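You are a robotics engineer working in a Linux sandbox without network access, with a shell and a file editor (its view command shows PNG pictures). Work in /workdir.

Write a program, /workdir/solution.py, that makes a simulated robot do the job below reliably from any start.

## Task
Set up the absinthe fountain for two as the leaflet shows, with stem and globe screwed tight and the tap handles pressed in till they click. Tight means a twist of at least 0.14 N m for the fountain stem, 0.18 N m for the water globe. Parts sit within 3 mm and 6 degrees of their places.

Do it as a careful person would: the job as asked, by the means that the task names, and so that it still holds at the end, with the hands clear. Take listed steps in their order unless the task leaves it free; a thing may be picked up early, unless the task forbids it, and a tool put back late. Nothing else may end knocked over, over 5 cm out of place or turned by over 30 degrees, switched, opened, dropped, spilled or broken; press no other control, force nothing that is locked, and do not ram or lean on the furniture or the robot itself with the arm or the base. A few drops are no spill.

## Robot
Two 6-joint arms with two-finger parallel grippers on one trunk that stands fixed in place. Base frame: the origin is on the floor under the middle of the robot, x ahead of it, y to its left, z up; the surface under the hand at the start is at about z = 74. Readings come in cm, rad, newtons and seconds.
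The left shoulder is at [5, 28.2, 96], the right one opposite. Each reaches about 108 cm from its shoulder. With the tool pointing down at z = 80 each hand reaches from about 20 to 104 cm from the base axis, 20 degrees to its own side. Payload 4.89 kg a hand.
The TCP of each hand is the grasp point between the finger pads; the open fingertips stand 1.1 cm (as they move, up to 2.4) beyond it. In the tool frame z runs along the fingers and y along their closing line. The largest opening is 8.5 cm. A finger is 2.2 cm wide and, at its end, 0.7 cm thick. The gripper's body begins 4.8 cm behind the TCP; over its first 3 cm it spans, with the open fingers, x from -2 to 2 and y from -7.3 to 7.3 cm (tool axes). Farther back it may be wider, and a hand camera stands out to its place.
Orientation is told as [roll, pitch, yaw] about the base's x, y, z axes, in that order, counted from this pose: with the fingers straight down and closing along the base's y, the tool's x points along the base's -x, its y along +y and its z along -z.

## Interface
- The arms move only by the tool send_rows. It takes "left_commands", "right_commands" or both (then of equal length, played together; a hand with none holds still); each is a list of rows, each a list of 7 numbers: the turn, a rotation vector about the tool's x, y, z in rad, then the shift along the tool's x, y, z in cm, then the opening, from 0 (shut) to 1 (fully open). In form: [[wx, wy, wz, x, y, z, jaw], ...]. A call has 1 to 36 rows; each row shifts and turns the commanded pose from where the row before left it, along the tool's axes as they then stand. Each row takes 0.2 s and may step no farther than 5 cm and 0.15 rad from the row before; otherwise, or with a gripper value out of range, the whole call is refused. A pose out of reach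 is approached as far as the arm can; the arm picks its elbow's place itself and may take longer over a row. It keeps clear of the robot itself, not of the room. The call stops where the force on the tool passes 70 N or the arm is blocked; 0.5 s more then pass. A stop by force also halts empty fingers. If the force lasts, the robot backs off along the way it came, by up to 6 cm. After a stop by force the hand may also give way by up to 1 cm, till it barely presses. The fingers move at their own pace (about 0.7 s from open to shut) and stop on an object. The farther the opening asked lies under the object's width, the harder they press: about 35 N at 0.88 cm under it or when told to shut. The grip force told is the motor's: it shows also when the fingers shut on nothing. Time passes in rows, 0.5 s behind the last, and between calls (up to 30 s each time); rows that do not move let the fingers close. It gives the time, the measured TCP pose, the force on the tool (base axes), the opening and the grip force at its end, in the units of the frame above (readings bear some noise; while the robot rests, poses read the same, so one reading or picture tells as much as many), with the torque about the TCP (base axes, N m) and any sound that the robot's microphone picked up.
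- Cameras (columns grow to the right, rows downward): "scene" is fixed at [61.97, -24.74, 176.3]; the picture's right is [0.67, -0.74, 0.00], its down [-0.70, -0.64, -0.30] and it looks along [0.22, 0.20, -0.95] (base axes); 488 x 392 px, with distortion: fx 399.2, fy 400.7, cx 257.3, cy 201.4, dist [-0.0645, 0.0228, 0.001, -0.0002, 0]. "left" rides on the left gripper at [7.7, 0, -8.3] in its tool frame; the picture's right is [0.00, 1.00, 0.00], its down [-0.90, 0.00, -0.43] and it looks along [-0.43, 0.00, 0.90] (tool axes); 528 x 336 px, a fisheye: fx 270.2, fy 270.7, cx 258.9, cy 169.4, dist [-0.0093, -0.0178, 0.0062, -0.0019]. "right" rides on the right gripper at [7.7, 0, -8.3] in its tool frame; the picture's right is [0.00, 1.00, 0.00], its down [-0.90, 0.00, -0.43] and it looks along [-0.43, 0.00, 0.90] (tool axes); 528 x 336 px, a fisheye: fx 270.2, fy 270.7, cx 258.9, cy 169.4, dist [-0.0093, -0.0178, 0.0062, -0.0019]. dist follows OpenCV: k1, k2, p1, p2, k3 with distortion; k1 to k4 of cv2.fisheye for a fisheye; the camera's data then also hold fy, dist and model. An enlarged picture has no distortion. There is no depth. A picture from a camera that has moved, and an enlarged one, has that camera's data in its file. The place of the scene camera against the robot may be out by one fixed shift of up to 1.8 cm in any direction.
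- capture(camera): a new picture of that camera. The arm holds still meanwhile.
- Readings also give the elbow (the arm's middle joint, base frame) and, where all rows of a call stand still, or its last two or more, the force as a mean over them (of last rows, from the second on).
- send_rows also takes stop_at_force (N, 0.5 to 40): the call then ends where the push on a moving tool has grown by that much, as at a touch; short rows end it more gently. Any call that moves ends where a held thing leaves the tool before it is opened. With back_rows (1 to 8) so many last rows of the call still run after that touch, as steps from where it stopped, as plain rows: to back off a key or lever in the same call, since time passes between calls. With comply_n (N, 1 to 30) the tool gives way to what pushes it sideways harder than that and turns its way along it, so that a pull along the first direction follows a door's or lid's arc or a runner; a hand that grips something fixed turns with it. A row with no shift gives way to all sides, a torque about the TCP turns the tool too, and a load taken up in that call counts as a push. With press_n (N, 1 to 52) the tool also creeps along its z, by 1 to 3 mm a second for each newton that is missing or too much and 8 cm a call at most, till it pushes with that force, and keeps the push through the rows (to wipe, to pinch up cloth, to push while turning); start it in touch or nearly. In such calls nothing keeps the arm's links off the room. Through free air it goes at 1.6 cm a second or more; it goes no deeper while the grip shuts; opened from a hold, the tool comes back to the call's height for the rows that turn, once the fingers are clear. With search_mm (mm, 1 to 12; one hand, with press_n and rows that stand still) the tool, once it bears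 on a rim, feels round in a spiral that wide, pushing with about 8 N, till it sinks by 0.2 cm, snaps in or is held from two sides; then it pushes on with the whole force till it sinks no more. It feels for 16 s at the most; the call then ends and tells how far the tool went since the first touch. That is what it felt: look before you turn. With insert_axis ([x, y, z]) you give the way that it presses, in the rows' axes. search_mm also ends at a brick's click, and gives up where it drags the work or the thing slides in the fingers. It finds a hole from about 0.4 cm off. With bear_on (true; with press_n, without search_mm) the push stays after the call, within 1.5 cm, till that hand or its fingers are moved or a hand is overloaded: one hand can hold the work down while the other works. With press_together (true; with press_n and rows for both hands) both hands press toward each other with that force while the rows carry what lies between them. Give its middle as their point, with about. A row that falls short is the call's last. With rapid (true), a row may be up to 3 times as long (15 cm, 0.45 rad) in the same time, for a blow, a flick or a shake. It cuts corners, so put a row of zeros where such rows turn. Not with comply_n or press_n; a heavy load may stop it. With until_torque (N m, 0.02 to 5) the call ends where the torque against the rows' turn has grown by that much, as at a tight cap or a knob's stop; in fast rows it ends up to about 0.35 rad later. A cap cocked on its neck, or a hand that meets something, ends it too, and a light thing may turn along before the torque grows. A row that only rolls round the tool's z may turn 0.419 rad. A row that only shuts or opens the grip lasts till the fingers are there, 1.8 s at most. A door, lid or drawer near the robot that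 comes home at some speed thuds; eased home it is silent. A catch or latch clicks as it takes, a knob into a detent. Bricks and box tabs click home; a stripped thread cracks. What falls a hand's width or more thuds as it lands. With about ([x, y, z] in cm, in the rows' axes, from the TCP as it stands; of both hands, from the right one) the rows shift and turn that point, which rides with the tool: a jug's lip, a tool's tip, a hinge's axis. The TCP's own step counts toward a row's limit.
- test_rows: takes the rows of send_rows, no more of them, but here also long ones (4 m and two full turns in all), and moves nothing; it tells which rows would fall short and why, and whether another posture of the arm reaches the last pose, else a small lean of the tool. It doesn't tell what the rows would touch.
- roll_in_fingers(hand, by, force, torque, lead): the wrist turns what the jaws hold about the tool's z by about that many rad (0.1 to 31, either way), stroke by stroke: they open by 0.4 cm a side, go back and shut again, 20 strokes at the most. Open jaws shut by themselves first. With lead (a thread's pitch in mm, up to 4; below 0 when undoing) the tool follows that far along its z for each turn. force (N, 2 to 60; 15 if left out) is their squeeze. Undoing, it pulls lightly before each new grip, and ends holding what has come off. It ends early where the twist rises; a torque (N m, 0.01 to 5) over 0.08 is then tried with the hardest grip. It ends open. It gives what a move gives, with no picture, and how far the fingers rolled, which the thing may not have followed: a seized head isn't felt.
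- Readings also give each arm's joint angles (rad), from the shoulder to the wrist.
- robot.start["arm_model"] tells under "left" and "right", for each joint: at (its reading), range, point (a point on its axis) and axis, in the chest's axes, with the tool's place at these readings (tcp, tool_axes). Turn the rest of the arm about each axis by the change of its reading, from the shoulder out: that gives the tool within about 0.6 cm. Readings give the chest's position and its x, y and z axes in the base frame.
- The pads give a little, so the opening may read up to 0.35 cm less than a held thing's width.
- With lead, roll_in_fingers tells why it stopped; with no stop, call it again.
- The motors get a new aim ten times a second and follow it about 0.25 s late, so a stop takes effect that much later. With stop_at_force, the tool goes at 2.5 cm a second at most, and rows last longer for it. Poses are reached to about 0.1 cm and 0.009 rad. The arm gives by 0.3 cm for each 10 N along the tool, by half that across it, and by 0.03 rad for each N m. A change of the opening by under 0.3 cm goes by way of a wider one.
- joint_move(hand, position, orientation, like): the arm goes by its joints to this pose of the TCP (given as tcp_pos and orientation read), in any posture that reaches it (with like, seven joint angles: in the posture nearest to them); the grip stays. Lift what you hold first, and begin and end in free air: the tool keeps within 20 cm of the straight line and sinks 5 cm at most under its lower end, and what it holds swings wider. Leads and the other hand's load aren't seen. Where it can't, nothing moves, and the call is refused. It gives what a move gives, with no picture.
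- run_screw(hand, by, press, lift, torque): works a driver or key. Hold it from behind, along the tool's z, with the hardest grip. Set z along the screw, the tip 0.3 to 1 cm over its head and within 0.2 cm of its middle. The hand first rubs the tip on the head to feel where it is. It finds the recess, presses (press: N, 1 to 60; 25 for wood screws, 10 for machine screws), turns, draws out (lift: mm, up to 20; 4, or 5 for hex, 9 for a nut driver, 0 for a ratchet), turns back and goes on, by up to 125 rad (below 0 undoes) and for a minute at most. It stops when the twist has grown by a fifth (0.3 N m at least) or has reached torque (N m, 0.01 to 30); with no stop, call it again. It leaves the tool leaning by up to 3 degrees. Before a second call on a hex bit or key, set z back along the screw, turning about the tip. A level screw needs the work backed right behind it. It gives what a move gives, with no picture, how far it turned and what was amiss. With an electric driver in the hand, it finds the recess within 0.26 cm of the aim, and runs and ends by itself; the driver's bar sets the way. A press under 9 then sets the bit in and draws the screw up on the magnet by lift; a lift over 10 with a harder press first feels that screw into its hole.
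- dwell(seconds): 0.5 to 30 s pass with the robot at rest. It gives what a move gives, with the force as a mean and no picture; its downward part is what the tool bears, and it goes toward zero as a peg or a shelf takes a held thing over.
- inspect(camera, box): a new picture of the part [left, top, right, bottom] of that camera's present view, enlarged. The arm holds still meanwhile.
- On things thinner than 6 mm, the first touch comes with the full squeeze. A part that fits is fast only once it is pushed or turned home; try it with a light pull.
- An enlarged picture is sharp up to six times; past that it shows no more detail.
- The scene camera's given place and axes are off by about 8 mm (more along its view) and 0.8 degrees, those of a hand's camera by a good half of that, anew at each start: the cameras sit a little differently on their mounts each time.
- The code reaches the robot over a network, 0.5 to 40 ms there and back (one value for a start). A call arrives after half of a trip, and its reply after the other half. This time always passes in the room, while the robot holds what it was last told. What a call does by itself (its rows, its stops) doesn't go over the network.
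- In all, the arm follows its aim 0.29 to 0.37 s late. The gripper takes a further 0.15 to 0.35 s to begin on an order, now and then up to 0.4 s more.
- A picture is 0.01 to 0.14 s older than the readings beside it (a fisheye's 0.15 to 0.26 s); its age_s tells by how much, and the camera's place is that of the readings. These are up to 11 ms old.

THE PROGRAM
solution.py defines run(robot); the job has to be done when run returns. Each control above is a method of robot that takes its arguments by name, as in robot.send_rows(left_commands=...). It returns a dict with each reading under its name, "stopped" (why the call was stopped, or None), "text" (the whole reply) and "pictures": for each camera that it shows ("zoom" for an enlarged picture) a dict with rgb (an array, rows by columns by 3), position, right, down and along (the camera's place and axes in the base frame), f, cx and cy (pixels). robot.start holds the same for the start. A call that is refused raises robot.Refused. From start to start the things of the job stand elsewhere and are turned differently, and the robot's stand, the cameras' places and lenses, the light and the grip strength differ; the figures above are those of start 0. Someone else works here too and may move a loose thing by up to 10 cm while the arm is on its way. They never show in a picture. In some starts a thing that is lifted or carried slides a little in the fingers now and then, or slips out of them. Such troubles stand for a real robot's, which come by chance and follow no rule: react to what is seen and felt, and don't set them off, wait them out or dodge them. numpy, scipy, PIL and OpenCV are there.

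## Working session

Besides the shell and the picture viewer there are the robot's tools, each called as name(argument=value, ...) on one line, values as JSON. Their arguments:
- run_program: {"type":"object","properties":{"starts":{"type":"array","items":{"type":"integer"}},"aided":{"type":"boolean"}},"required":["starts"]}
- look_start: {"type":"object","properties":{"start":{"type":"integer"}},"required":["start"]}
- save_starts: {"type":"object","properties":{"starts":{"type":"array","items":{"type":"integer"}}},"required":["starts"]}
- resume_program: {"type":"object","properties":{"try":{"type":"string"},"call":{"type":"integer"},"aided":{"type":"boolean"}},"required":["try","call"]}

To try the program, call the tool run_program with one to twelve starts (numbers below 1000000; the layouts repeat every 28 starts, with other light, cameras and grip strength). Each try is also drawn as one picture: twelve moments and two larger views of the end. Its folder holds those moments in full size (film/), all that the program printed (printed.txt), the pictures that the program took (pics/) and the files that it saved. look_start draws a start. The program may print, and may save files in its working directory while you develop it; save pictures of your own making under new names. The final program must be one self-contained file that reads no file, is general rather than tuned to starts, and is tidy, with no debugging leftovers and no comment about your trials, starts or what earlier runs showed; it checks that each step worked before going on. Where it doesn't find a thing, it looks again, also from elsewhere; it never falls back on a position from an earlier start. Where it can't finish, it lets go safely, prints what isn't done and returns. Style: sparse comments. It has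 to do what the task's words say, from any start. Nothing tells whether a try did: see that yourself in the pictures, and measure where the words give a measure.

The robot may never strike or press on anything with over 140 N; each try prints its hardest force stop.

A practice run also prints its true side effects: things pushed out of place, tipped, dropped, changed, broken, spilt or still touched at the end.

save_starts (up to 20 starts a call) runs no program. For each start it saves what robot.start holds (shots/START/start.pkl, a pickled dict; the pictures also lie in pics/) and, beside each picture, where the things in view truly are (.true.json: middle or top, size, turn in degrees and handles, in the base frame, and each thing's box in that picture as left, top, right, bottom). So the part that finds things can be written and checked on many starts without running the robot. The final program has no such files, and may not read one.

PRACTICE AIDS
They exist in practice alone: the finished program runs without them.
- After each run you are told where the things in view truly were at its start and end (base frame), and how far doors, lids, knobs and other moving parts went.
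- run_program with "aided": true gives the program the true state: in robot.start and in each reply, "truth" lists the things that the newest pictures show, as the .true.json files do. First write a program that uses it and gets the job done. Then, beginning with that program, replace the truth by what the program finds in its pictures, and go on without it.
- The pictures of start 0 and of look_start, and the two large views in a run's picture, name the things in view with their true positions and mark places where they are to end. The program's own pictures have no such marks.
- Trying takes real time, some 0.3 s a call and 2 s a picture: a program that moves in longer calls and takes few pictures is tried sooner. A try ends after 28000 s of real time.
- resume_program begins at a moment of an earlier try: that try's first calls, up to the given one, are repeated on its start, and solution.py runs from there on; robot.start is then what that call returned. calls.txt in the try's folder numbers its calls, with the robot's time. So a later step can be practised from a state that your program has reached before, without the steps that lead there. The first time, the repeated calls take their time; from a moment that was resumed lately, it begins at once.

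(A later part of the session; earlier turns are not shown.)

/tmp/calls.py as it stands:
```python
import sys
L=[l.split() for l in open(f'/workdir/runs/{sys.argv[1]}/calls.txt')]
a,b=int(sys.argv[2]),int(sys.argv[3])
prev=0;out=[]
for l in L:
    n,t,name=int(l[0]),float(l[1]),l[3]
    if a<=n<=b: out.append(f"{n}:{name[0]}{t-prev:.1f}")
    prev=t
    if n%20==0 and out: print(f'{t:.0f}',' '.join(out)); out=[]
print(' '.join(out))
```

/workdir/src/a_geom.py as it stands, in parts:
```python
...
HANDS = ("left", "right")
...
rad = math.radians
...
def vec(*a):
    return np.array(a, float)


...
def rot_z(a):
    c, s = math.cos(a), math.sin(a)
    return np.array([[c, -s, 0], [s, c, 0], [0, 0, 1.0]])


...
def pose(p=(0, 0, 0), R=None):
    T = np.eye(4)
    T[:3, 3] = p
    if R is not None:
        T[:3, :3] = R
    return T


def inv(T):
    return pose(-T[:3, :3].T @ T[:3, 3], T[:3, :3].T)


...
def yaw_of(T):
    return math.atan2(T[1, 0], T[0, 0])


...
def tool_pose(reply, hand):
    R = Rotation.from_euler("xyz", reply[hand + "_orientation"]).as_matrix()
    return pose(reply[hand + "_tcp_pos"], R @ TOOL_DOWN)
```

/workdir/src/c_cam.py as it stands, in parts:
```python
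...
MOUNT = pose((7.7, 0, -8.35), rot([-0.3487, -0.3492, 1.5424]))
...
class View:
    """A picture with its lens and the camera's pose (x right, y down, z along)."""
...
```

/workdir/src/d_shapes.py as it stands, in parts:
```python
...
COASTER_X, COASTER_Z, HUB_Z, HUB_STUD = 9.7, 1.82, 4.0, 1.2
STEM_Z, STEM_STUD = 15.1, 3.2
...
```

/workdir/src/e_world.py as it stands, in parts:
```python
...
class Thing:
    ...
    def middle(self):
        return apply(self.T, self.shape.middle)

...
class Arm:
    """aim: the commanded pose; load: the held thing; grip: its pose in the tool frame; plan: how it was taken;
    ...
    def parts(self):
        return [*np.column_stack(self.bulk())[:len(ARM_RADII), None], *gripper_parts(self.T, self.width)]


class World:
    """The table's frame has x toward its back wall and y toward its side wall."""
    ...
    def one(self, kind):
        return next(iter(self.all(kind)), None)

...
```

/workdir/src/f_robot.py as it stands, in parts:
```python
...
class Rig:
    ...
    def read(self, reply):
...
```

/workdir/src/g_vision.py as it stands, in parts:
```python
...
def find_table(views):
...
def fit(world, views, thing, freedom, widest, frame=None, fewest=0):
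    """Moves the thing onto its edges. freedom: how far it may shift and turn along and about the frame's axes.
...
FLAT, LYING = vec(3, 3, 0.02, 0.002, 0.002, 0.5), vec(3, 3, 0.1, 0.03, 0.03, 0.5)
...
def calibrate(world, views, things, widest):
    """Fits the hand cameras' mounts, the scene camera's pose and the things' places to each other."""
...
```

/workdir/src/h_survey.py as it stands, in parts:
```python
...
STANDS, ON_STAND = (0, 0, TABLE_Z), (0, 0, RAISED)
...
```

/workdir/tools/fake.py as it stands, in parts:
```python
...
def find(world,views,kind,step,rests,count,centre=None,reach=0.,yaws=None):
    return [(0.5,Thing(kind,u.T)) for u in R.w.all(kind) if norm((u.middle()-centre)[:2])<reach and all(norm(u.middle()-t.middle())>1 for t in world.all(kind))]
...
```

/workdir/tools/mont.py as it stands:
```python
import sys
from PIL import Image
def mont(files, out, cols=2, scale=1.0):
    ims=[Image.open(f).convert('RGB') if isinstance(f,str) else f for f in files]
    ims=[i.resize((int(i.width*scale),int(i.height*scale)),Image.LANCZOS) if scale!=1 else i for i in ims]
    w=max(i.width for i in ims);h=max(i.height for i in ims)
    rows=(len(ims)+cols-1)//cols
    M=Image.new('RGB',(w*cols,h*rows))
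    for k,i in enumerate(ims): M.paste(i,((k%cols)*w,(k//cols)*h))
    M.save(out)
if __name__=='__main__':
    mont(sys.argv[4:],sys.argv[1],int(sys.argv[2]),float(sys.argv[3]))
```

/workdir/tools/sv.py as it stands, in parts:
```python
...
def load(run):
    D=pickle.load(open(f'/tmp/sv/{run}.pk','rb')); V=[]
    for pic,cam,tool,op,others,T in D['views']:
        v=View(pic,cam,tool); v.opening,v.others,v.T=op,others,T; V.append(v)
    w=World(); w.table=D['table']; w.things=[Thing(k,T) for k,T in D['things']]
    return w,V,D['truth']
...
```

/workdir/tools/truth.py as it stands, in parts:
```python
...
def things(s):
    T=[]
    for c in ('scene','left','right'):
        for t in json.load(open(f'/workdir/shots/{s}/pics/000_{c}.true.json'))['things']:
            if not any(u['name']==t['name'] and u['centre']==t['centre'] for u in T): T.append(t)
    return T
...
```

```bash
cd /workdir; cat > /tmp/rp.py <<'E'
import os
os.environ['OMP_NUM_THREADS']='1'
exec(open('/workdir/tools/dev.py').read())
def told_mounts(n):
    st=pickle.load(open(f'/workdir/shots/{n}/start.pkl','rb'))
    return {h:inv(tool_pose(st,h))@View(st['pictures'][h],h).told for h in HANDS}
def names(run): return sorted((f[:-5] for f in os.listdir(f'/workdir/runs/{run}/pics') if f.endswith('.json') and 'true' not in f),key=lambda f:int(f.split('_')[0]))
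def rawview(run,name,TM,cam=None):
    pic=json.load(open(f'/workdir/runs/{run}/pics/{name}.json')); pic['rgb']=np.array(Image.open(f'/workdir/runs/{run}/pics/{name}.png').convert('RGB'))
    cam=cam or name.split('_')[1]; v=View(pic,cam); v.name=name
    if cam!='scene': v.tool=v.told@inv(TM[cam]); v.T=v.tool@MOUNT
    return v
def survey_views(run,TM):
    N=[n for n in names(run) if not n.startswith('000')]
    V=[rawview(run,n,TM) for n in N[:7]]
    for a,b in zip(V[0:6:2],V[1:6:2]):
        for u,o in ((a,b),(b,a)):
            arm=Arm(o.camera); arm.T=o.tool; u.others=arm.parts()
    C=[rawview(run,n,TM,'left' if k<6 else 'right') for k,n in enumerate(N[7:19])]
    return V[:6],V[6],[v for v in C if 'zoom' not in v.name],[v for v in C if 'zoom' in v.name]
E
cat > /tmp/b1.py <<'E'
exec(open('/tmp/rp.py').read())
for n in (0,88,45): print(n,told_mounts(n)['left'][:3].ravel())
TM=told_mounts(0)
for run in sys.argv[1:]:
    V,S,W,C=survey_views(run,TM); w=World(); w.table=find_table(V+[S])
    yaws = yaw_of(w.table) + np.radians(np.arange(-125, -54, 5))
    w.things+=[find(w,V,'leaflet',2,[STANDS],2,yaws=yaws)[0][1]]
    f=find(w,V,'base',1.2,[STANDS],2); print(run,[(round(s,3),t.middle().round(1),round(math.degrees(yaw_of(t.T)))) for s,t in f])
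    base=f[0][1]; w.things.append(base)
    calibrate(w,V,[base],0.8); calibrate(w,V+W+C,[base],0.6); T=base.T
    for a in (0,math.pi):
        base.T=T@pose(R=rot_z(a)); print('   yaw',round(math.degrees(yaw_of(base.T))),'close',round(fit(w,C,base,FLAT,0.1),3),'wide',round(fit(w,V+W,base,FLAT,0.1),3),base.middle().round(2),flush=True)
E
timeout 500 python /tmp/b1.py 028_start{88,25,26,27,43,45}
```

```text
0 [ 0.    -0.903 -0.43   7.68   1.     0.001 -0.    -0.05   0.    -0.43   0.903 -8.4  ]
88 [ 0.001 -0.903 -0.431  7.72   1.     0.001  0.001  0.03  -0.    -0.431  0.903 -8.39 ]
45 [ 0.001 -0.903 -0.429  7.61   1.     0.002  0.     0.01   0.    -0.429  0.903 -8.31 ]
028_start88 [(np.float64(0.365), array([84. , -8.4, 76.6]), -2), (np.float64(0.331), array([84. , -8.7, 76.6]), 180)]
   yaw 0 close 0.613 wide 0.608 [82.96 -7.93 76.65]
   yaw 180 close 0.712 wide 0.697 [82.92 -7.94 76.64]
028_start25 [(np.float64(0.609), array([83.5, 16.4, 76.6]), -88), (np.float64(0.546), array([83.5, 16.5, 76.6]), 93)]
   yaw -88 close 0.734 wide 0.678 [84.12 16.54 76.55]
   yaw 92 close 0.618 wide 0.581 [84.12 16.59 76.56]
028_start26 [(np.float64(0.494), array([90.8,  3.2, 76.6]), 99), (np.float64(0.469), array([90.3,  3.1, 76.6]), -85)]
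   yaw 95 close 0.706 wide 0.707 [90.25  3.04 76.61]
   yaw -85 close 0.592 wide 0.609 [90.25  3.01 76.62]
028_start27 [(np.float64(0.57), array([92.2,  3.3, 76.6]), 93), (np.float64(0.513), array([92.2,  3.2, 76.6]), -87)]
   yaw 93 close 0.698 wide 0.662 [92.15  3.28 76.57]
   yaw -87 close 0.581 wide 0.569 [92.15  3.24 76.58]
028_start43 [(np.float64(0.65), array([82.9, -2. , 76.6]), -91), (np.float64(0.586), array([82.9, -1.9, 76.6]), 90)]
   yaw -90 close 0.735 wide 0.727 [82.99 -2.11 76.56]
   yaw 90 close 0.617 wide 0.621 [82.98 -2.07 76.57]
028_start45 [(np.float64(0.551), array([82.7,  3.8, 76.6]), -90)]
   yaw -90 close 0.725 wide 0.695 [83.04  3.01 76.58]
   yaw 90 close 0.606 wide 0.592 [83.04  3.06 76.58]
```

```bash
cd /workdir; cat >> /tmp/rp.py <<'E'
def surveyed(run,TM):
    V,S,W,C=survey_views(run,TM); w=World(); w.table=find_table(V+[S])
    yaws = yaw_of(w.table) + np.radians(np.arange(-125, -54, 5))
    w.things+=[find(w,V,'leaflet',2,[STANDS],2,yaws=yaws)[0][1]]
    base=find(w,V,'base',1.2,[STANDS],2)[0][1]; w.things.append(base)
    calibrate(w,V,[base],0.8); calibrate(w,V+W+C,[base],0.6)
    return w,V+W,C
def pic_calls(run):
    L=[l.split() for l in open(f'/workdir/runs/{run}/calls.txt')]
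    return dict(zip([n for n in names(run) if not n.startswith('000')],[(int(l[0]),float(l[1])) for l in L if l[3] in('capture','inspect')]))
E
cat > /tmp/b2.py <<'E'
exec(open('/tmp/rp.py').read())
run=sys.argv[1]; TM=told_mounts(int(run.split('start')[1])); w,_,_=surveyed(run,TM); base=w.one('base'); PC=pic_calls(run); N=list(PC)
for k,(a,b) in enumerate(zip(N,N[1:])):
    if k>20 and 'left' in a and 'right' in b and 'zoom' in N[k+2]:
        V=[rawview(run,n,TM,h) for n,h in zip(N[k:k+4],HANDS*2)]
        for v in V: v.T=v.tool@w.arms[v.camera].mount
        sb=fit(w,V[2:],base,FLAT,0.3); out=[]
        for d in (-3,0,3):
            bar=Thing('bar',base.T@pose((0,0,HUB_Z+STEM_Z),rot_z(rad(d)))); s=fit(w,V[:2],bar,vec(.2,.2,.2,.01,.01,.15),0.3); out.append((round(s,2),round(math.degrees(yaw_of(inv(base.T)@bar.T)),1)))
        print(a,PC[a],'base',round(sb,2),round(math.degrees(yaw_of(base.T)),1),'bar',max(out),flush=True)
E
timeout 500 python /tmp/b2.py 028_start45; python /tmp/calls.py 028_start45 100 520
```

```text
075_left (60, 129.7) base 0.62 -89.9 bar (np.float64(0.11), 4.6)
170_left (140, 349.8) base 0.55 -90.1 bar (np.float64(0.12), 6.1)
181_left (150, 367.2) base 0.57 -90.1 bar (np.float64(0.11), 6.5)
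214_left (181, 421.1) base 0.59 -90.1 bar (np.float64(0.37), -0.1)
251_left (215, 480.5) base 0.58 -90.1 bar (np.float64(0.36), 0.6)
287_left (249, 539.7) base 0.6 -90.1 bar (np.float64(0.35), 0.4)
310_left (270, 591.8) base 0.6 -90.1 bar (np.float64(0.35), 0.3)
340_left (298, 660.8) base 0.55 -90.0 bar (np.float64(0.37), 1.2)
420_left (373, 888.6) base 0.57 -90.1 bar (np.float64(0.35), 3.0)
430_left (383, 905.0) base 0.59 -90.1 bar (np.float64(0.36), 3.2)
441_left (393, 920.8) base 0.57 -90.1 bar (np.float64(0.35), 4.2)
471_left (422, 972.7) base 0.58 -90.1 bar (np.float64(0.36), 2.9)
504_left (454, 1025.0) base 0.56 -90.2 bar (np.float64(0.38), 3.4)
531_left (480, 1074.7) base 0.61 -90.1 bar (np.float64(0.37), 2.7)
565_left (513, 1132.9) base 0.57 -90.1 bar (np.float64(0.36), 3.4)
578_left (526, 1153.8) base 0.58 -90.1 bar (np.float64(0.36), 3.1)
633_left (579, 1256.4) base 0.55 -90.1 bar (np.float64(0.37), 3.1)
663_left (609, 1307.3) base 0.55 -90.1 bar (np.float64(0.36), 4.1)
690_left (635, 1366.2) base 0.53 -90.2 bar (np.float64(0.38), 3.0)
698_left (643, 1378.0) base 0.55 -90.1 bar (np.float64(0.36), 2.6)
742_left (685, 1469.8) base 0.53 -90.1 bar (np.float64(0.39), 3.0)
779_left (722, 1531.0) base 0.54 -90.1 bar (np.float64(0.37), 3.5)
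794_left (736, 1554.8) base 0.53 -90.1 bar (np.float64(0.37), 3.5)
240 100:s7.4
309 101:s1.4 102:s4.9 103:s1.4 104:s7.4 105:s1.2 106:s4.9 107:s1.2 108:s1.4 109:s7.4 110:s1.9 111:s4.8 112:s1.4 113:s7.4 114:s1.7 115:s4.8 116:s1.2 117:s1.5 118:s7.4 119:s1.4 120:s4.8
350 121:s1.5 122:s7.4 123:s1.2 124:s4.8 125:s1.5 126:s5.1 127:s0.8 128:s0.8 129:s0.8 130:s0.8 131:s0.9 132:s0.8 133:s0.8 134:s0.8 135:s0.9 136:s1.8 137:s4.0 138:s4.5 139:s1.2 140:c0.0
382 141:c0.1 142:i0.0 143:i0.0 144:s4.2 145:s4.4 146:i0.1 147:c0.0 148:s4.2 149:s4.4 150:c0.0 151:c0.1 152:i0.0 153:i0.0 154:s4.7 155:i0.1 156:s3.8 157:s1.2 158:s1.3 159:s1.2 160:s2.4
421 161:s4.9 162:s3.4 163:i0.1 164:i0.0 165:s1.5 166:s1.2 167:s1.3 168:s1.2 169:i0.0 170:i0.0 171:s1.4 172:s7.8 173:s2.0 174:s1.4 175:s3.8 176:i0.1 177:i0.0 178:s3.5 179:s4.3 180:s1.2
453 181:c0.0 182:c0.0 183:i0.1 184:i0.0 185:s5.1 186:i0.0 187:s3.9 188:s1.2 189:s1.2 190:s1.3 191:s1.2 192:s2.4 193:s6.7 194:s3.7 195:i0.0 196:i0.0 197:s1.7 198:s1.3 199:s1.2 200:s1.2
485 201:s1.2 202:i0.1 203:i0.0 204:s1.3 205:s5.5 206:s1.5 207:s1.4 208:s1.7 209:s4.0 210:i0.0 211:i0.1 212:s3.7 213:s4.9 214:s1.8 215:c0.0 216:c0.0 217:i0.1 218:i0.0 219:s4.5 220:i0.0
522 221:s3.9 222:s1.2 223:s1.2 224:s1.4 225:s2.5 226:s5.8 227:s4.1 228:i0.0 229:i0.0 230:s1.8 231:s1.2 232:s1.2 233:s1.3 234:s1.2 235:i0.0 236:i0.0 237:s1.4 238:s5.8 239:s1.4 240:s1.5
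568 241:s1.4 242:s2.2 243:s3.8 244:i0.0 245:i0.1 246:s4.1 247:s4.5 248:s1.6 249:c0.0 250:c0.1 251:i0.0 252:i0.0 253:s6.4 254:i0.1 255:s3.8 256:s1.3 257:s1.4 258:s4.6 259:s7.1 260:s3.9
615 261:i0.0 262:i0.0 263:s2.3 264:s4.8 265:s1.2 266:s4.0 267:s3.8 268:s5.9 269:s1.4 270:c0.0 271:c0.1 272:i0.0 273:i0.0 274:s5.8 275:i0.1 276:s3.8 277:s1.2 278:s1.5 279:s4.6 280:s6.3
661 281:s5.7 282:i0.0 283:i0.1 284:s6.5 285:s5.4 286:s4.6 287:i0.0 288:i0.1 289:s1.7 290:s1.2 291:s1.2 292:s1.2 293:s4.1 294:s1.5 295:s3.8 296:s3.8 297:s4.7 298:c0.0 299:c0.0 300:i0.1
696 301:i0.0 302:s4.3 303:i0.0 304:s3.8 305:s1.3 306:s2.0 307:s2.4 308:s4.7 309:s5.6 310:i0.1 311:i0.0 312:s1.9 313:s1.2 314:i0.0 315:i0.1 316:s1.3 317:s1.3 318:s1.2 319:s1.2 320:s2.6
776 321:s1.2 322:s1.3 323:s5.4 324:s9.1 325:s1.8 326:s4.8 327:s1.5 328:s8.2 329:s2.3 330:s4.8 331:s1.5 332:s7.4 333:s1.2 334:s4.8 335:s1.4 336:s7.9 337:s1.2 338:s4.8 339:s1.6 340:s7.5
853 341:s2.4 342:s4.9 343:s1.2 344:s1.4 345:s7.8 346:s2.1 347:s4.8 348:s1.6 349:s9.1 350:s1.2 351:s4.8 352:s1.4 353:s9.5 354:s1.8 355:s4.8 356:s1.2 357:s1.5 358:s9.0 359:s1.9 360:s4.8
897 361:s1.2 362:s1.8 363:s7.8 364:s1.5 365:s4.8 366:s1.2 367:s1.6 368:s6.0 369:s0.8 370:s1.3 371:s4.0 372:s3.8 373:c0.0 374:c0.1 375:i0.0 376:i0.0 377:s3.6 378:s4.3 379:i0.0 380:i0.1
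931 381:s4.0 382:s4.3 383:c0.0 384:c0.0 385:i0.0 386:i0.1 387:s3.8 388:s4.0 389:i0.1 390:i0.0 391:s3.8 392:s4.0 393:c0.0 394:c0.1 395:i0.0 396:i0.0 397:s5.2 398:i0.0 399:s3.9 400:s1.2
971 401:s1.3 402:s2.4 403:s5.7 404:s3.2 405:i0.1 406:i0.0 407:s1.7 408:s1.2 409:s1.3 410:s1.2 411:i0.0 412:i0.1 413:s1.3 414:s7.8 415:s1.5 416:s4.0 417:i0.0 418:i0.0 419:s3.4 420:s4.0
1002 421:s1.2 422:c0.1 423:c0.0 424:i0.0 425:i0.1 426:s5.6 427:i0.0 428:s3.7 429:s1.2 430:s1.2 431:s2.0 432:s2.4 433:s5.9 434:s3.3 435:i0.0 436:i0.0 437:s1.8 438:s1.2 439:s1.2 440:i0.0
1036 441:i0.1 442:s1.3 443:s1.2 444:s1.2 445:s1.3 446:s3.4 447:s1.2 448:s3.9 449:i0.0 450:i0.0 451:s3.4 452:s4.0 453:s1.6 454:c0.1 455:c0.0 456:i0.0 457:i0.0 458:s6.5 459:i0.1 460:s3.9
1075 461:s1.2 462:s2.3 463:s2.4 464:s5.4 465:s5.7 466:i0.0 467:i0.1 468:s1.8 469:s1.2 470:i0.1 471:i0.0 472:s1.5 473:s1.9 474:s1.4 475:s3.8 476:i0.1 477:i0.0 478:s5.7 479:s4.6 480:c0.0
1109 481:c0.1 482:i0.0 483:i0.0 484:s5.7 485:i0.1 486:s3.8 487:s1.3 488:s1.4 489:s2.4 490:s8.3 491:s0.9 492:s4.6 493:i0.1 494:c0.0 495:s1.6 496:s1.2 497:i0.1 498:c0.0 499:s1.4 500:s1.2
1143 501:s1.3 502:s1.2 503:s1.2 504:s1.7 505:s1.2 506:s1.4 507:s1.4 508:s4.1 509:i0.0 510:i0.0 511:s5.9 512:s4.6 513:c0.0 514:c0.1 515:i0.0 516:i0.0 517:s4.6 518:i0.1 519:s3.8 520:s1.2
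```

```bash
cd /workdir; ls; wc -l src/*.py; md5sum solution.py; cat /tmp/ed.py; grep -n "def \|^class " src/*.py | head -300
```

```text
__pycache__
pics
runs
shots
solution.py
src
start0
tools
view
   126 src/a_geom.py
   106 src/b_kin.py
   137 src/c_cam.py
   240 src/d_shapes.py
   214 src/e_world.py
   137 src/f_robot.py
   318 src/g_vision.py
   252 src/h_survey.py
   306 src/i_plan.py
   297 src/j_hands.py
   366 src/k_job.py
  2499 total
91acec4eaa824330a0b63e369397f93f  solution.py
def sub(f,a,b,n=1):
    f='/workdir/src/'+f if '/' not in f else f
    s=open(f).read(); assert s.count(a)>=1,(f,a); assert n==0 or s.count(a)==n,(f,a,s.count(a)); open(f,'w').write(s.replace(a,b))
def cut(f,a,b,new):
    f='/workdir/src/'+f if '/' not in f else f
    s=open(f).read(); i=s.index(a); j=s.index(b,i) if b else len(s); open(f,'w').write(s[:i]+new+s[j:])
src/a_geom.py:22:class Trouble(Exception):
src/a_geom.py:26:class Missing(Trouble):
src/a_geom.py:30:class Lost(Trouble):
src/a_geom.py:33:    def __init__(self, thing, how):
src/a_geom.py:40:def vec(*a):
src/a_geom.py:44:def norm(v):
src/a_geom.py:48:def unit(v):
src/a_geom.py:52:def wrap(a, period=2 * math.pi):
src/a_geom.py:56:def rot(w):
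src/a_geom.py:60:def rot_z(a):
src/a_geom.py:65:def rotvec(R):
src/a_geom.py:69:def pose(p=(0, 0, 0), R=None):
src/a_geom.py:77:def inv(T):
src/a_geom.py:81:def apply(T, P):
src/a_geom.py:85:def shifted(T, d):
src/a_geom.py:89:def turned(T, w, centre):
src/a_geom.py:95:def yaw_of(T):
src/a_geom.py:99:def angle_between(A, B):
src/a_geom.py:103:def tilt_of(T):
src/a_geom.py:107:def heading(a):
src/a_geom.py:111:def tool_axes(azimuth, pitch, roll=0.0):
src/a_geom.py:116:def between(A, B, step, turn):
src/a_geom.py:124:def tool_pose(reply, hand):
src/b_kin.py:11:def side_of(hand):
src/b_kin.py:15:def other(hand):
src/b_kin.py:19:def arm_foot(hand):
src/b_kin.py:23:def arm_plane(bearing):
src/b_kin.py:28:def joints_for(hand, T):
src/b_kin.py:47:def joint_room(q):
src/b_kin.py:52:def arm_at(hand, q):
src/b_kin.py:78:def fingertip(opening):
src/b_kin.py:84:def gripper_balls(opening):
src/b_kin.py:102:def gripper_parts(T, opening):
src/c_cam.py:10:class View:
src/c_cam.py:13:    def __init__(self, picture, camera, tool=None):
src/c_cam.py:26:    def lens(self, Q):
src/c_cam.py:44:    def project(self, P):
src/c_cam.py:47:    def scale(self, P):
src/c_cam.py:51:    def layer(self, make, *args):
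src/c_cam.py:56:    def pixels(self, uv, depth=250):
src/c_cam.py:62:    def sight(self):
src/c_cam.py:65:    def without(self, things):
src/c_cam.py:84:def open_sight(view):
src/c_cam.py:102:def smooth(view, blur):
src/c_cam.py:107:def table_blue(view):
src/c_cam.py:113:def slopes(view):
src/c_cam.py:121:def edge_maps(view, slop):
src/c_cam.py:134:def bare_table(view, slop):
src/d_shapes.py:5:def polygon_distance(P, corners):
src/d_shapes.py:14:def along(path, step):
src/d_shapes.py:25:def ring(r, z, step, x=0.0):
src/d_shapes.py:30:def loop(corners, z):
src/d_shapes.py:34:def rectangle(x0, x1, y0, y1):
src/d_shapes.py:38:def mirrored(half):
src/d_shapes.py:42:class Lathe:
src/d_shapes.py:45:    def __init__(self, profile, rings=(), at=None):
src/d_shapes.py:52:    def distance(self, P):
src/d_shapes.py:55:    def skin(self, step):
src/d_shapes.py:59:    def edges(self, eye, step):
src/d_shapes.py:71:class Prism:
src/d_shapes.py:74:    def __init__(self, corners, z0, z1, at=None, edged=True):
src/d_shapes.py:79:    def distance(self, P):
src/d_shapes.py:83:    def skin(self, step):
src/d_shapes.py:88:    def edges(self, eye, step):
src/d_shapes.py:99:class Slab(Prism):
src/d_shapes.py:102:    def __init__(self, length, width, z0, z1, r):
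src/d_shapes.py:106:    def distance(self, P):
src/d_shapes.py:110:    def edges(self, eye, step):
src/d_shapes.py:122:class Shape:
src/d_shapes.py:125:    def __init__(self, solids, lines=(), turns=1, step=0.5, core=None):
src/d_shapes.py:134:    def distance(self, P, limit):
src/d_shapes.py:146:    def edges(self, eye, step=None):
src/d_shapes.py:159:def rod(r, x0, x1, z):
src/d_shapes.py:163:def block(length, width, height, **more):
src/d_shapes.py:167:def quarter(x, y, r, start):
src/e_world.py:13:class Thing:
src/e_world.py:14:    def __init__(self, kind, T):
src/e_world.py:18:    def middle(self):
src/e_world.py:21:    def lies(self):
src/e_world.py:24:    def skin(self):
src/e_world.py:27:    def distance(self, P, limit):
src/e_world.py:31:class Arm:
src/e_world.py:35:    def __init__(self, hand):
src/e_world.py:41:    def gape(self):
src/e_world.py:44:    def carried(self):
src/e_world.py:51:    def pinch(self):
src/e_world.py:54:    def joints(self):
src/e_world.py:57:    def bulk(self):
src/e_world.py:65:    def parts(self):
src/e_world.py:69:class World:
src/e_world.py:72:    def __init__(self):
src/e_world.py:77:    def all(self, kind):
src/e_world.py:80:    def one(self, kind):
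src/e_world.py:83:    def copy(self):
src/e_world.py:88:    def but(self, **changes):
src/e_world.py:94:    def standing(self):
src/e_world.py:97:    def from_rim(self, P):
src/e_world.py:102:    def distance(self, P, limit, things=None, floor=True):
src/e_world.py:113:    def touching(self, thing):
src/e_world.py:118:    def slack(self, hand, q, opening, skip=(), load=None, near=None):
src/e_world.py:147:    def in_sight(self, hand, eyes, target, skip):
src/e_world.py:155:    def viewpoints(self, hand, target, ranges, skip=(), pitches=range(-20, 65, 12), rolls=(0,)):
src/e_world.py:170:    def route(self, hand, start, goal, opening, load=None, skip=()):
src/e_world.py:190:        def wanted(T):
src/f_robot.py:9:def eased(length, top, gain):
src/f_robot.py:19:class Rig:
src/f_robot.py:22:    def __init__(self, robot, world):
src/f_robot.py:26:    def listen(self, reply):
src/f_robot.py:31:    def read(self, reply):
src/f_robot.py:42:    def check_loads(self):
src/f_robot.py:48:    def follow(self, ways, still=2, **options):
src/f_robot.py:72:    def line(self, hand, goal, speed=2.0, still=2, **options):
src/f_robot.py:78:    def shift(self, hand, d, speed=2.0, **options):
src/f_robot.py:81:    def travel(self, hand, goal):
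src/f_robot.py:85:    def reach(self, hand, goal, world):
src/f_robot.py:104:    def settle(self, hand, point, goal, within=0.06, tries=4):
src/f_robot.py:113:    def jaws(self, hand, opening):
src/f_robot.py:117:    def view(self, camera, picture):
src/f_robot.py:125:    def capture(self, camera):
src/f_robot.py:128:    def zoom(self, hand, points):
src/g_vision.py:5:def find_table(views):
src/g_vision.py:27:def resting(shape, tilt=(0, 0, 0), z=TABLE_Z):
src/g_vision.py:33:def sketch(shape, key):
src/g_vision.py:43:def edge_score(views, shape, R, p, slop):
src/g_vision.py:64:def covered(views, P, slop):
src/g_vision.py:74:def well_seen(world, views, P):
src/g_vision.py:84:def candidates(world, views, kind, rest, cells, step, count, yaws=None):
src/g_vision.py:125:def spread(P, count):
src/g_vision.py:135:def table_cells(world, step, centre=None, reach=0.0):
src/g_vision.py:147:def outline(world, view, thing):
src/g_vision.py:168:def match_edges(view, P, D, width):
src/g_vision.py:197:def narrowing(widest, finest=0.035):
src/g_vision.py:201:def edge_terms(view, thing, edges, width):
src/g_vision.py:211:def fit(world, views, thing, freedom, widest, frame=None, fewest=0):
src/g_vision.py:230:def measure(world, views, thing, freedom, frame=None, widest=0.3, turns=(), axis=UP):
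src/g_vision.py:253:def register(world, view, thing):
src/g_vision.py:266:def leaning(world, views, guess):
src/g_vision.py:286:def calibrate(world, views, things, widest):
src/h_survey.py:26:def home(hand):
src/h_survey.py:30:def go_home(rig, hands=HANDS):
src/h_survey.py:40:def vantage(rig, world, hand, target, ranges, dip, eyes=(), skip=()):
src/h_survey.py:51:def freedom_of(thing):
src/h_survey.py:55:def on_floors(world, cells):
src/h_survey.py:64:def find(world, views, kind, step, rests, count, centre=None, reach=0.0, yaws=None):
src/h_survey.py:79:def sweep(rig, x, y):
src/h_survey.py:86:def lay_out(rig, views):
src/h_survey.py:99:def calibrate_on_base(rig, views):
src/h_survey.py:124:def list_parts(world, views):
src/h_survey.py:140:def survey(rig):
src/h_survey.py:152:def views_of(rig, world, target, ranges, dip, count, shoot):
src/h_survey.py:164:def guesses(world, views, kind, centre):
src/h_survey.py:178:def overlap(thing, others):
src/h_survey.py:184:def matches(world, views, guess):
src/h_survey.py:191:def confirm(rig, world, things):
src/h_survey.py:209:def search(rig, kind, last):
src/h_survey.py:223:def carry_along(world, before):
src/h_survey.py:231:def check_base(rig, wide):
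src/h_survey.py:248:def is_gone(thing, views):
src/i_plan.py:5:class Hold:
src/i_plan.py:10:    def __init__(self, z, width, reach, x=0.0, azimuths=(0,), pitches=(0, 12, *range(22, 87, 8)), squeeze=1.0,
src/i_plan.py:63:def grips_on(thing):
src/i_plan.py:68:def rough_holds(thing, whim):
src/i_plan.py:83:def lift_of(thing):
src/i_plan.py:88:def alike(T, shape):
src/i_plan.py:94:def aligned(T, reference, shape):
src/i_plan.py:100:def room_along(world, hand, poses, ways, opening, near, skip=()):
src/i_plan.py:112:def ways_out(world, hand, tools, opening, near):
src/i_plan.py:121:class Stances:
src/i_plan.py:125:    def __init__(self, world, thing, T, rise, grips=None, start=None):
src/i_plan.py:148:    def any(self):
src/i_plan.py:151:    def arcs(self):
src/i_plan.py:156:    def worth(self, twisting):
src/i_plan.py:160:    def rule_out(self, h, g, k):
src/i_plan.py:165:class Plan:
src/i_plan.py:168:    def __init__(self, thing, start, end, h, g, j, k):
src/i_plan.py:173:def any_of(plans):
src/i_plan.py:177:def best_plan(world, thing, start, end, whim, twisting=False):
src/i_plan.py:198:def free_spots(world, thing, count):
src/i_plan.py:214:def plan_aside(world, thing, start, onward, whim, later):
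src/i_plan.py:226:def plan_laid(world, thing, start, R, height, whim):
src/i_plan.py:240:def righted(thing, hold):
src/i_plan.py:250:def plan_rough(world, thing, whim):
src/i_plan.py:263:def arrivals(world, thing, goal):
src/i_plan.py:269:def plan_move(world, thing, goal, whim=0.0):
src/i_plan.py:282:def plan_again(world, thing, whim, both_ways):
src/i_plan.py:290:def best_turn(world, arm, goal, rise):
src/i_plan.py:299:def free_arc(world, arm, axis):
src/j_hands.py:16:def take(rig, plan):
src/j_hands.py:37:def close_on(rig, plan):
src/j_hands.py:48:def release(rig, plan):
src/j_hands.py:56:def let_go(rig, plan):
src/j_hands.py:66:def lift(rig, plan):
src/j_hands.py:71:def watch(rig, hand, target, skip, dip=0.35, again=False):
src/j_hands.py:78:def close_ups(rig, thing, support):
src/j_hands.py:84:def measure_support(world, views, support):
src/j_hands.py:98:def measure_load(rig, hand, support):
src/j_hands.py:113:def carry(rig, hand, goal, height, support=None):
src/j_hands.py:127:def hold_over(rig, hand, goal, height):
src/j_hands.py:136:def offset(thing, goal):
src/j_hands.py:140:def lower(rig, hand, depth, force):
src/j_hands.py:146:def give(arm, push=None):
src/j_hands.py:152:def bed(rig, hand, goal):
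src/j_hands.py:166:def insert(rig, hand, place):
src/j_hands.py:181:def lay(rig, hand, place):
src/j_hands.py:194:def put(rig, plan, place):
src/j_hands.py:203:def set_down(rig, plan, goal):
src/j_hands.py:213:def put_aside(rig, plan):
src/j_hands.py:229:def nudge(rig, hand, axis, turn):
src/j_hands.py:236:def tighten(rig, plan, axis, arc, twists):
src/j_hands.py:245:def wind(rig, hand, turn):
src/j_hands.py:254:def is_tight(thing, twists):
src/j_hands.py:259:def screw(rig, plan, goal, least_arc):
src/j_hands.py:288:def press(rig, plan):
src/k_job.py:13:class Place:
src/k_job.py:18:    def __init__(self, kind, on, x, y, z, yaw=0.0):
src/k_job.py:23:    def empty(self):
src/k_job.py:28:    def drawn(self):
src/k_job.py:31:    def goal(self):
src/k_job.py:37:    def miss(self):
src/k_job.py:43:    def entered(self):
src/k_job.py:47:    def met(self):
src/k_job.py:58:def leaflet_places(base):
src/k_job.py:74:def loose_parts(world, place):
src/k_job.py:79:def first_plan(world, things, goal, whim=0.0, margins=MARGINS):
src/k_job.py:84:def trapped_parts(world, places):
src/k_job.py:96:class Job:
src/k_job.py:97:    def __init__(self, robot):
src/k_job.py:102:    def undone(self):
src/k_job.py:105:    def loose(self):
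src/k_job.py:108:    def stack_on(self, place):
src/k_job.py:113:    def free_hands(self):
src/k_job.py:120:    def doubt(self, thing):
src/k_job.py:133:    def check(self, place):
src/k_job.py:153:    def look_again(self, place):
src/k_job.py:167:    def review(self):
src/k_job.py:180:    def fasten(self, plan, place, least_arc):
src/k_job.py:200:    def second_grip(self, place, whim, both_ways=False):
src/k_job.py:206:    def mend(self, place, whim):
src/k_job.py:217:    def turn_back(self, globe, whim):
src/k_job.py:237:    def install(self, place, whim):
src/k_job.py:263:    def move_aside(self, thing, whim, later, goal=None):
src/k_job.py:279:    def rescue(self, whim):
src/k_job.py:289:    def correct(self, place, whim):
src/k_job.py:306:    def take_stock(self):
src/k_job.py:322:    def advance(self, whim):
src/k_job.py:338:def run(robot):
```

```bash
cd /workdir; cat /tmp/b1.py; echo ------; cat /tmp/rp.py; echo -----; cat /tmp/b2.py; ls runs | tail -30
```

```text
exec(open('/tmp/rp.py').read())
for n in (0,88,45): print(n,told_mounts(n)['left'][:3].ravel())
TM=told_mounts(0)
for run in sys.argv[1:]:
    V,S,W,C=survey_views(run,TM); w=World(); w.table=find_table(V+[S])
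    yaws = yaw_of(w.table) + np.radians(np.arange(-125, -54, 5))
    w.things+=[find(w,V,'leaflet',2,[STANDS],2,yaws=yaws)[0][1]]
    f=find(w,V,'base',1.2,[STANDS],2); print(run,[(round(s,3),t.middle().round(1),round(math.degrees(yaw_of(t.T)))) for s,t in f])
    base=f[0][1]; w.things.append(base)
    calibrate(w,V,[base],0.8); calibrate(w,V+W+C,[base],0.6); T=base.T
    for a in (0,math.pi):
        base.T=T@pose(R=rot_z(a)); print('   yaw',round(math.degrees(yaw_of(base.T))),'close',round(fit(w,C,base,FLAT,0.1),3),'wide',round(fit(w,V+W,base,FLAT,0.1),3),base.middle().round(2),flush=True)
------
import os
os.environ['OMP_NUM_THREADS']='1'
exec(open('/workdir/tools/dev.py').read())
def told_mounts(n):
    st=pickle.load(open(f'/workdir/shots/{n}/start.pkl','rb'))
    return {h:inv(tool_pose(st,h))@View(st['pictures'][h],h).told for h in HANDS}
def names(run): return sorted((f[:-5] for f in os.listdir(f'/workdir/runs/{run}/pics') if f.endswith('.json') and 'true' not in f),key=lambda f:int(f.split('_')[0]))
def rawview(run,name,TM,cam=None):
    pic=json.load(open(f'/workdir/runs/{run}/pics/{name}.json')); pic['rgb']=np.array(Image.open(f'/workdir/runs/{run}/pics/{name}.png').convert('RGB'))
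    cam=cam or name.split('_')[1]; v=View(pic,cam); v.name=name
    if cam!='scene': v.tool=v.told@inv(TM[cam]); v.T=v.tool@MOUNT
    return v
def survey_views(run,TM):
    N=[n for n in names(run) if not n.startswith('000')]
    V=[rawview(run,n,TM) for n in N[:7]]
    for a,b in zip(V[0:6:2],V[1:6:2]):
        for u,o in ((a,b),(b,a)):
            arm=Arm(o.camera); arm.T=o.tool; u.others=arm.parts()
    C=[rawview(run,n,TM,'left' if k<6 else 'right') for k,n in enumerate(N[7:19])]
    return V[:6],V[6],[v for v in C if 'zoom' not in v.name],[v for v in C if 'zoom' in v.name]
def surveyed(run,TM):
    V,S,W,C=survey_views(run,TM); w=World(); w.table=find_table(V+[S])
    yaws = yaw_of(w.table) + np.radians(np.arange(-125, -54, 5))
    w.things+=[find(w,V,'leaflet',2,[STANDS],2,yaws=yaws)[0][1]]
    base=find(w,V,'base',1.2,[STANDS],2)[0][1]; w.things.append(base)
    calibrate(w,V,[base],0.8); calibrate(w,V+W+C,[base],0.6)
    return w,V+W,C
def pic_calls(run):
    L=[l.split() for l in open(f'/workdir/runs/{run}/calls.txt')]
    return dict(zip([n for n in names(run) if not n.startswith('000')],[(int(l[0]),float(l[1])) for l in L if l[3] in('capture','inspect')]))
-----
exec(open('/tmp/rp.py').read())
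run=sys.argv[1]; TM=told_mounts(int(run.split('start')[1])); w,_,_=surveyed(run,TM); base=w.one('base'); PC=pic_calls(run); N=list(PC)
for k,(a,b) in enumerate(zip(N,N[1:])):
    if k>20 and 'left' in a and 'right' in b and 'zoom' in N[k+2]:
        V=[rawview(run,n,TM,h) for n,h in zip(N[k:k+4],HANDS*2)]
        for v in V: v.T=v.tool@w.arms[v.camera].mount
        sb=fit(w,V[2:],base,FLAT,0.3); out=[]
        for d in (-3,0,3):
            bar=Thing('bar',base.T@pose((0,0,HUB_Z+STEM_Z),rot_z(rad(d)))); s=fit(w,V[:2],bar,vec(.2,.2,.2,.01,.01,.15),0.3); out.append((round(s,2),round(math.degrees(yaw_of(inv(base.T)@bar.T)),1)))
        print(a,PC[a],'base',round(sb,2),round(math.degrees(yaw_of(base.T)),1),'bar',max(out),flush=True)
020_start34
020_start38
020_start44
020_start48
021_start34
022_start31
022_start32
022_start33
022_start35
022_start36
022_start37
023_start32
024_start32
025_start35
026_start32
026_start39
026_start40
026_start41
026_start42
026_start60
027_start32
027_start40
027_start41
027_start60
028_start25
028_start26
028_start27
028_start43
028_start45
028_start88
```

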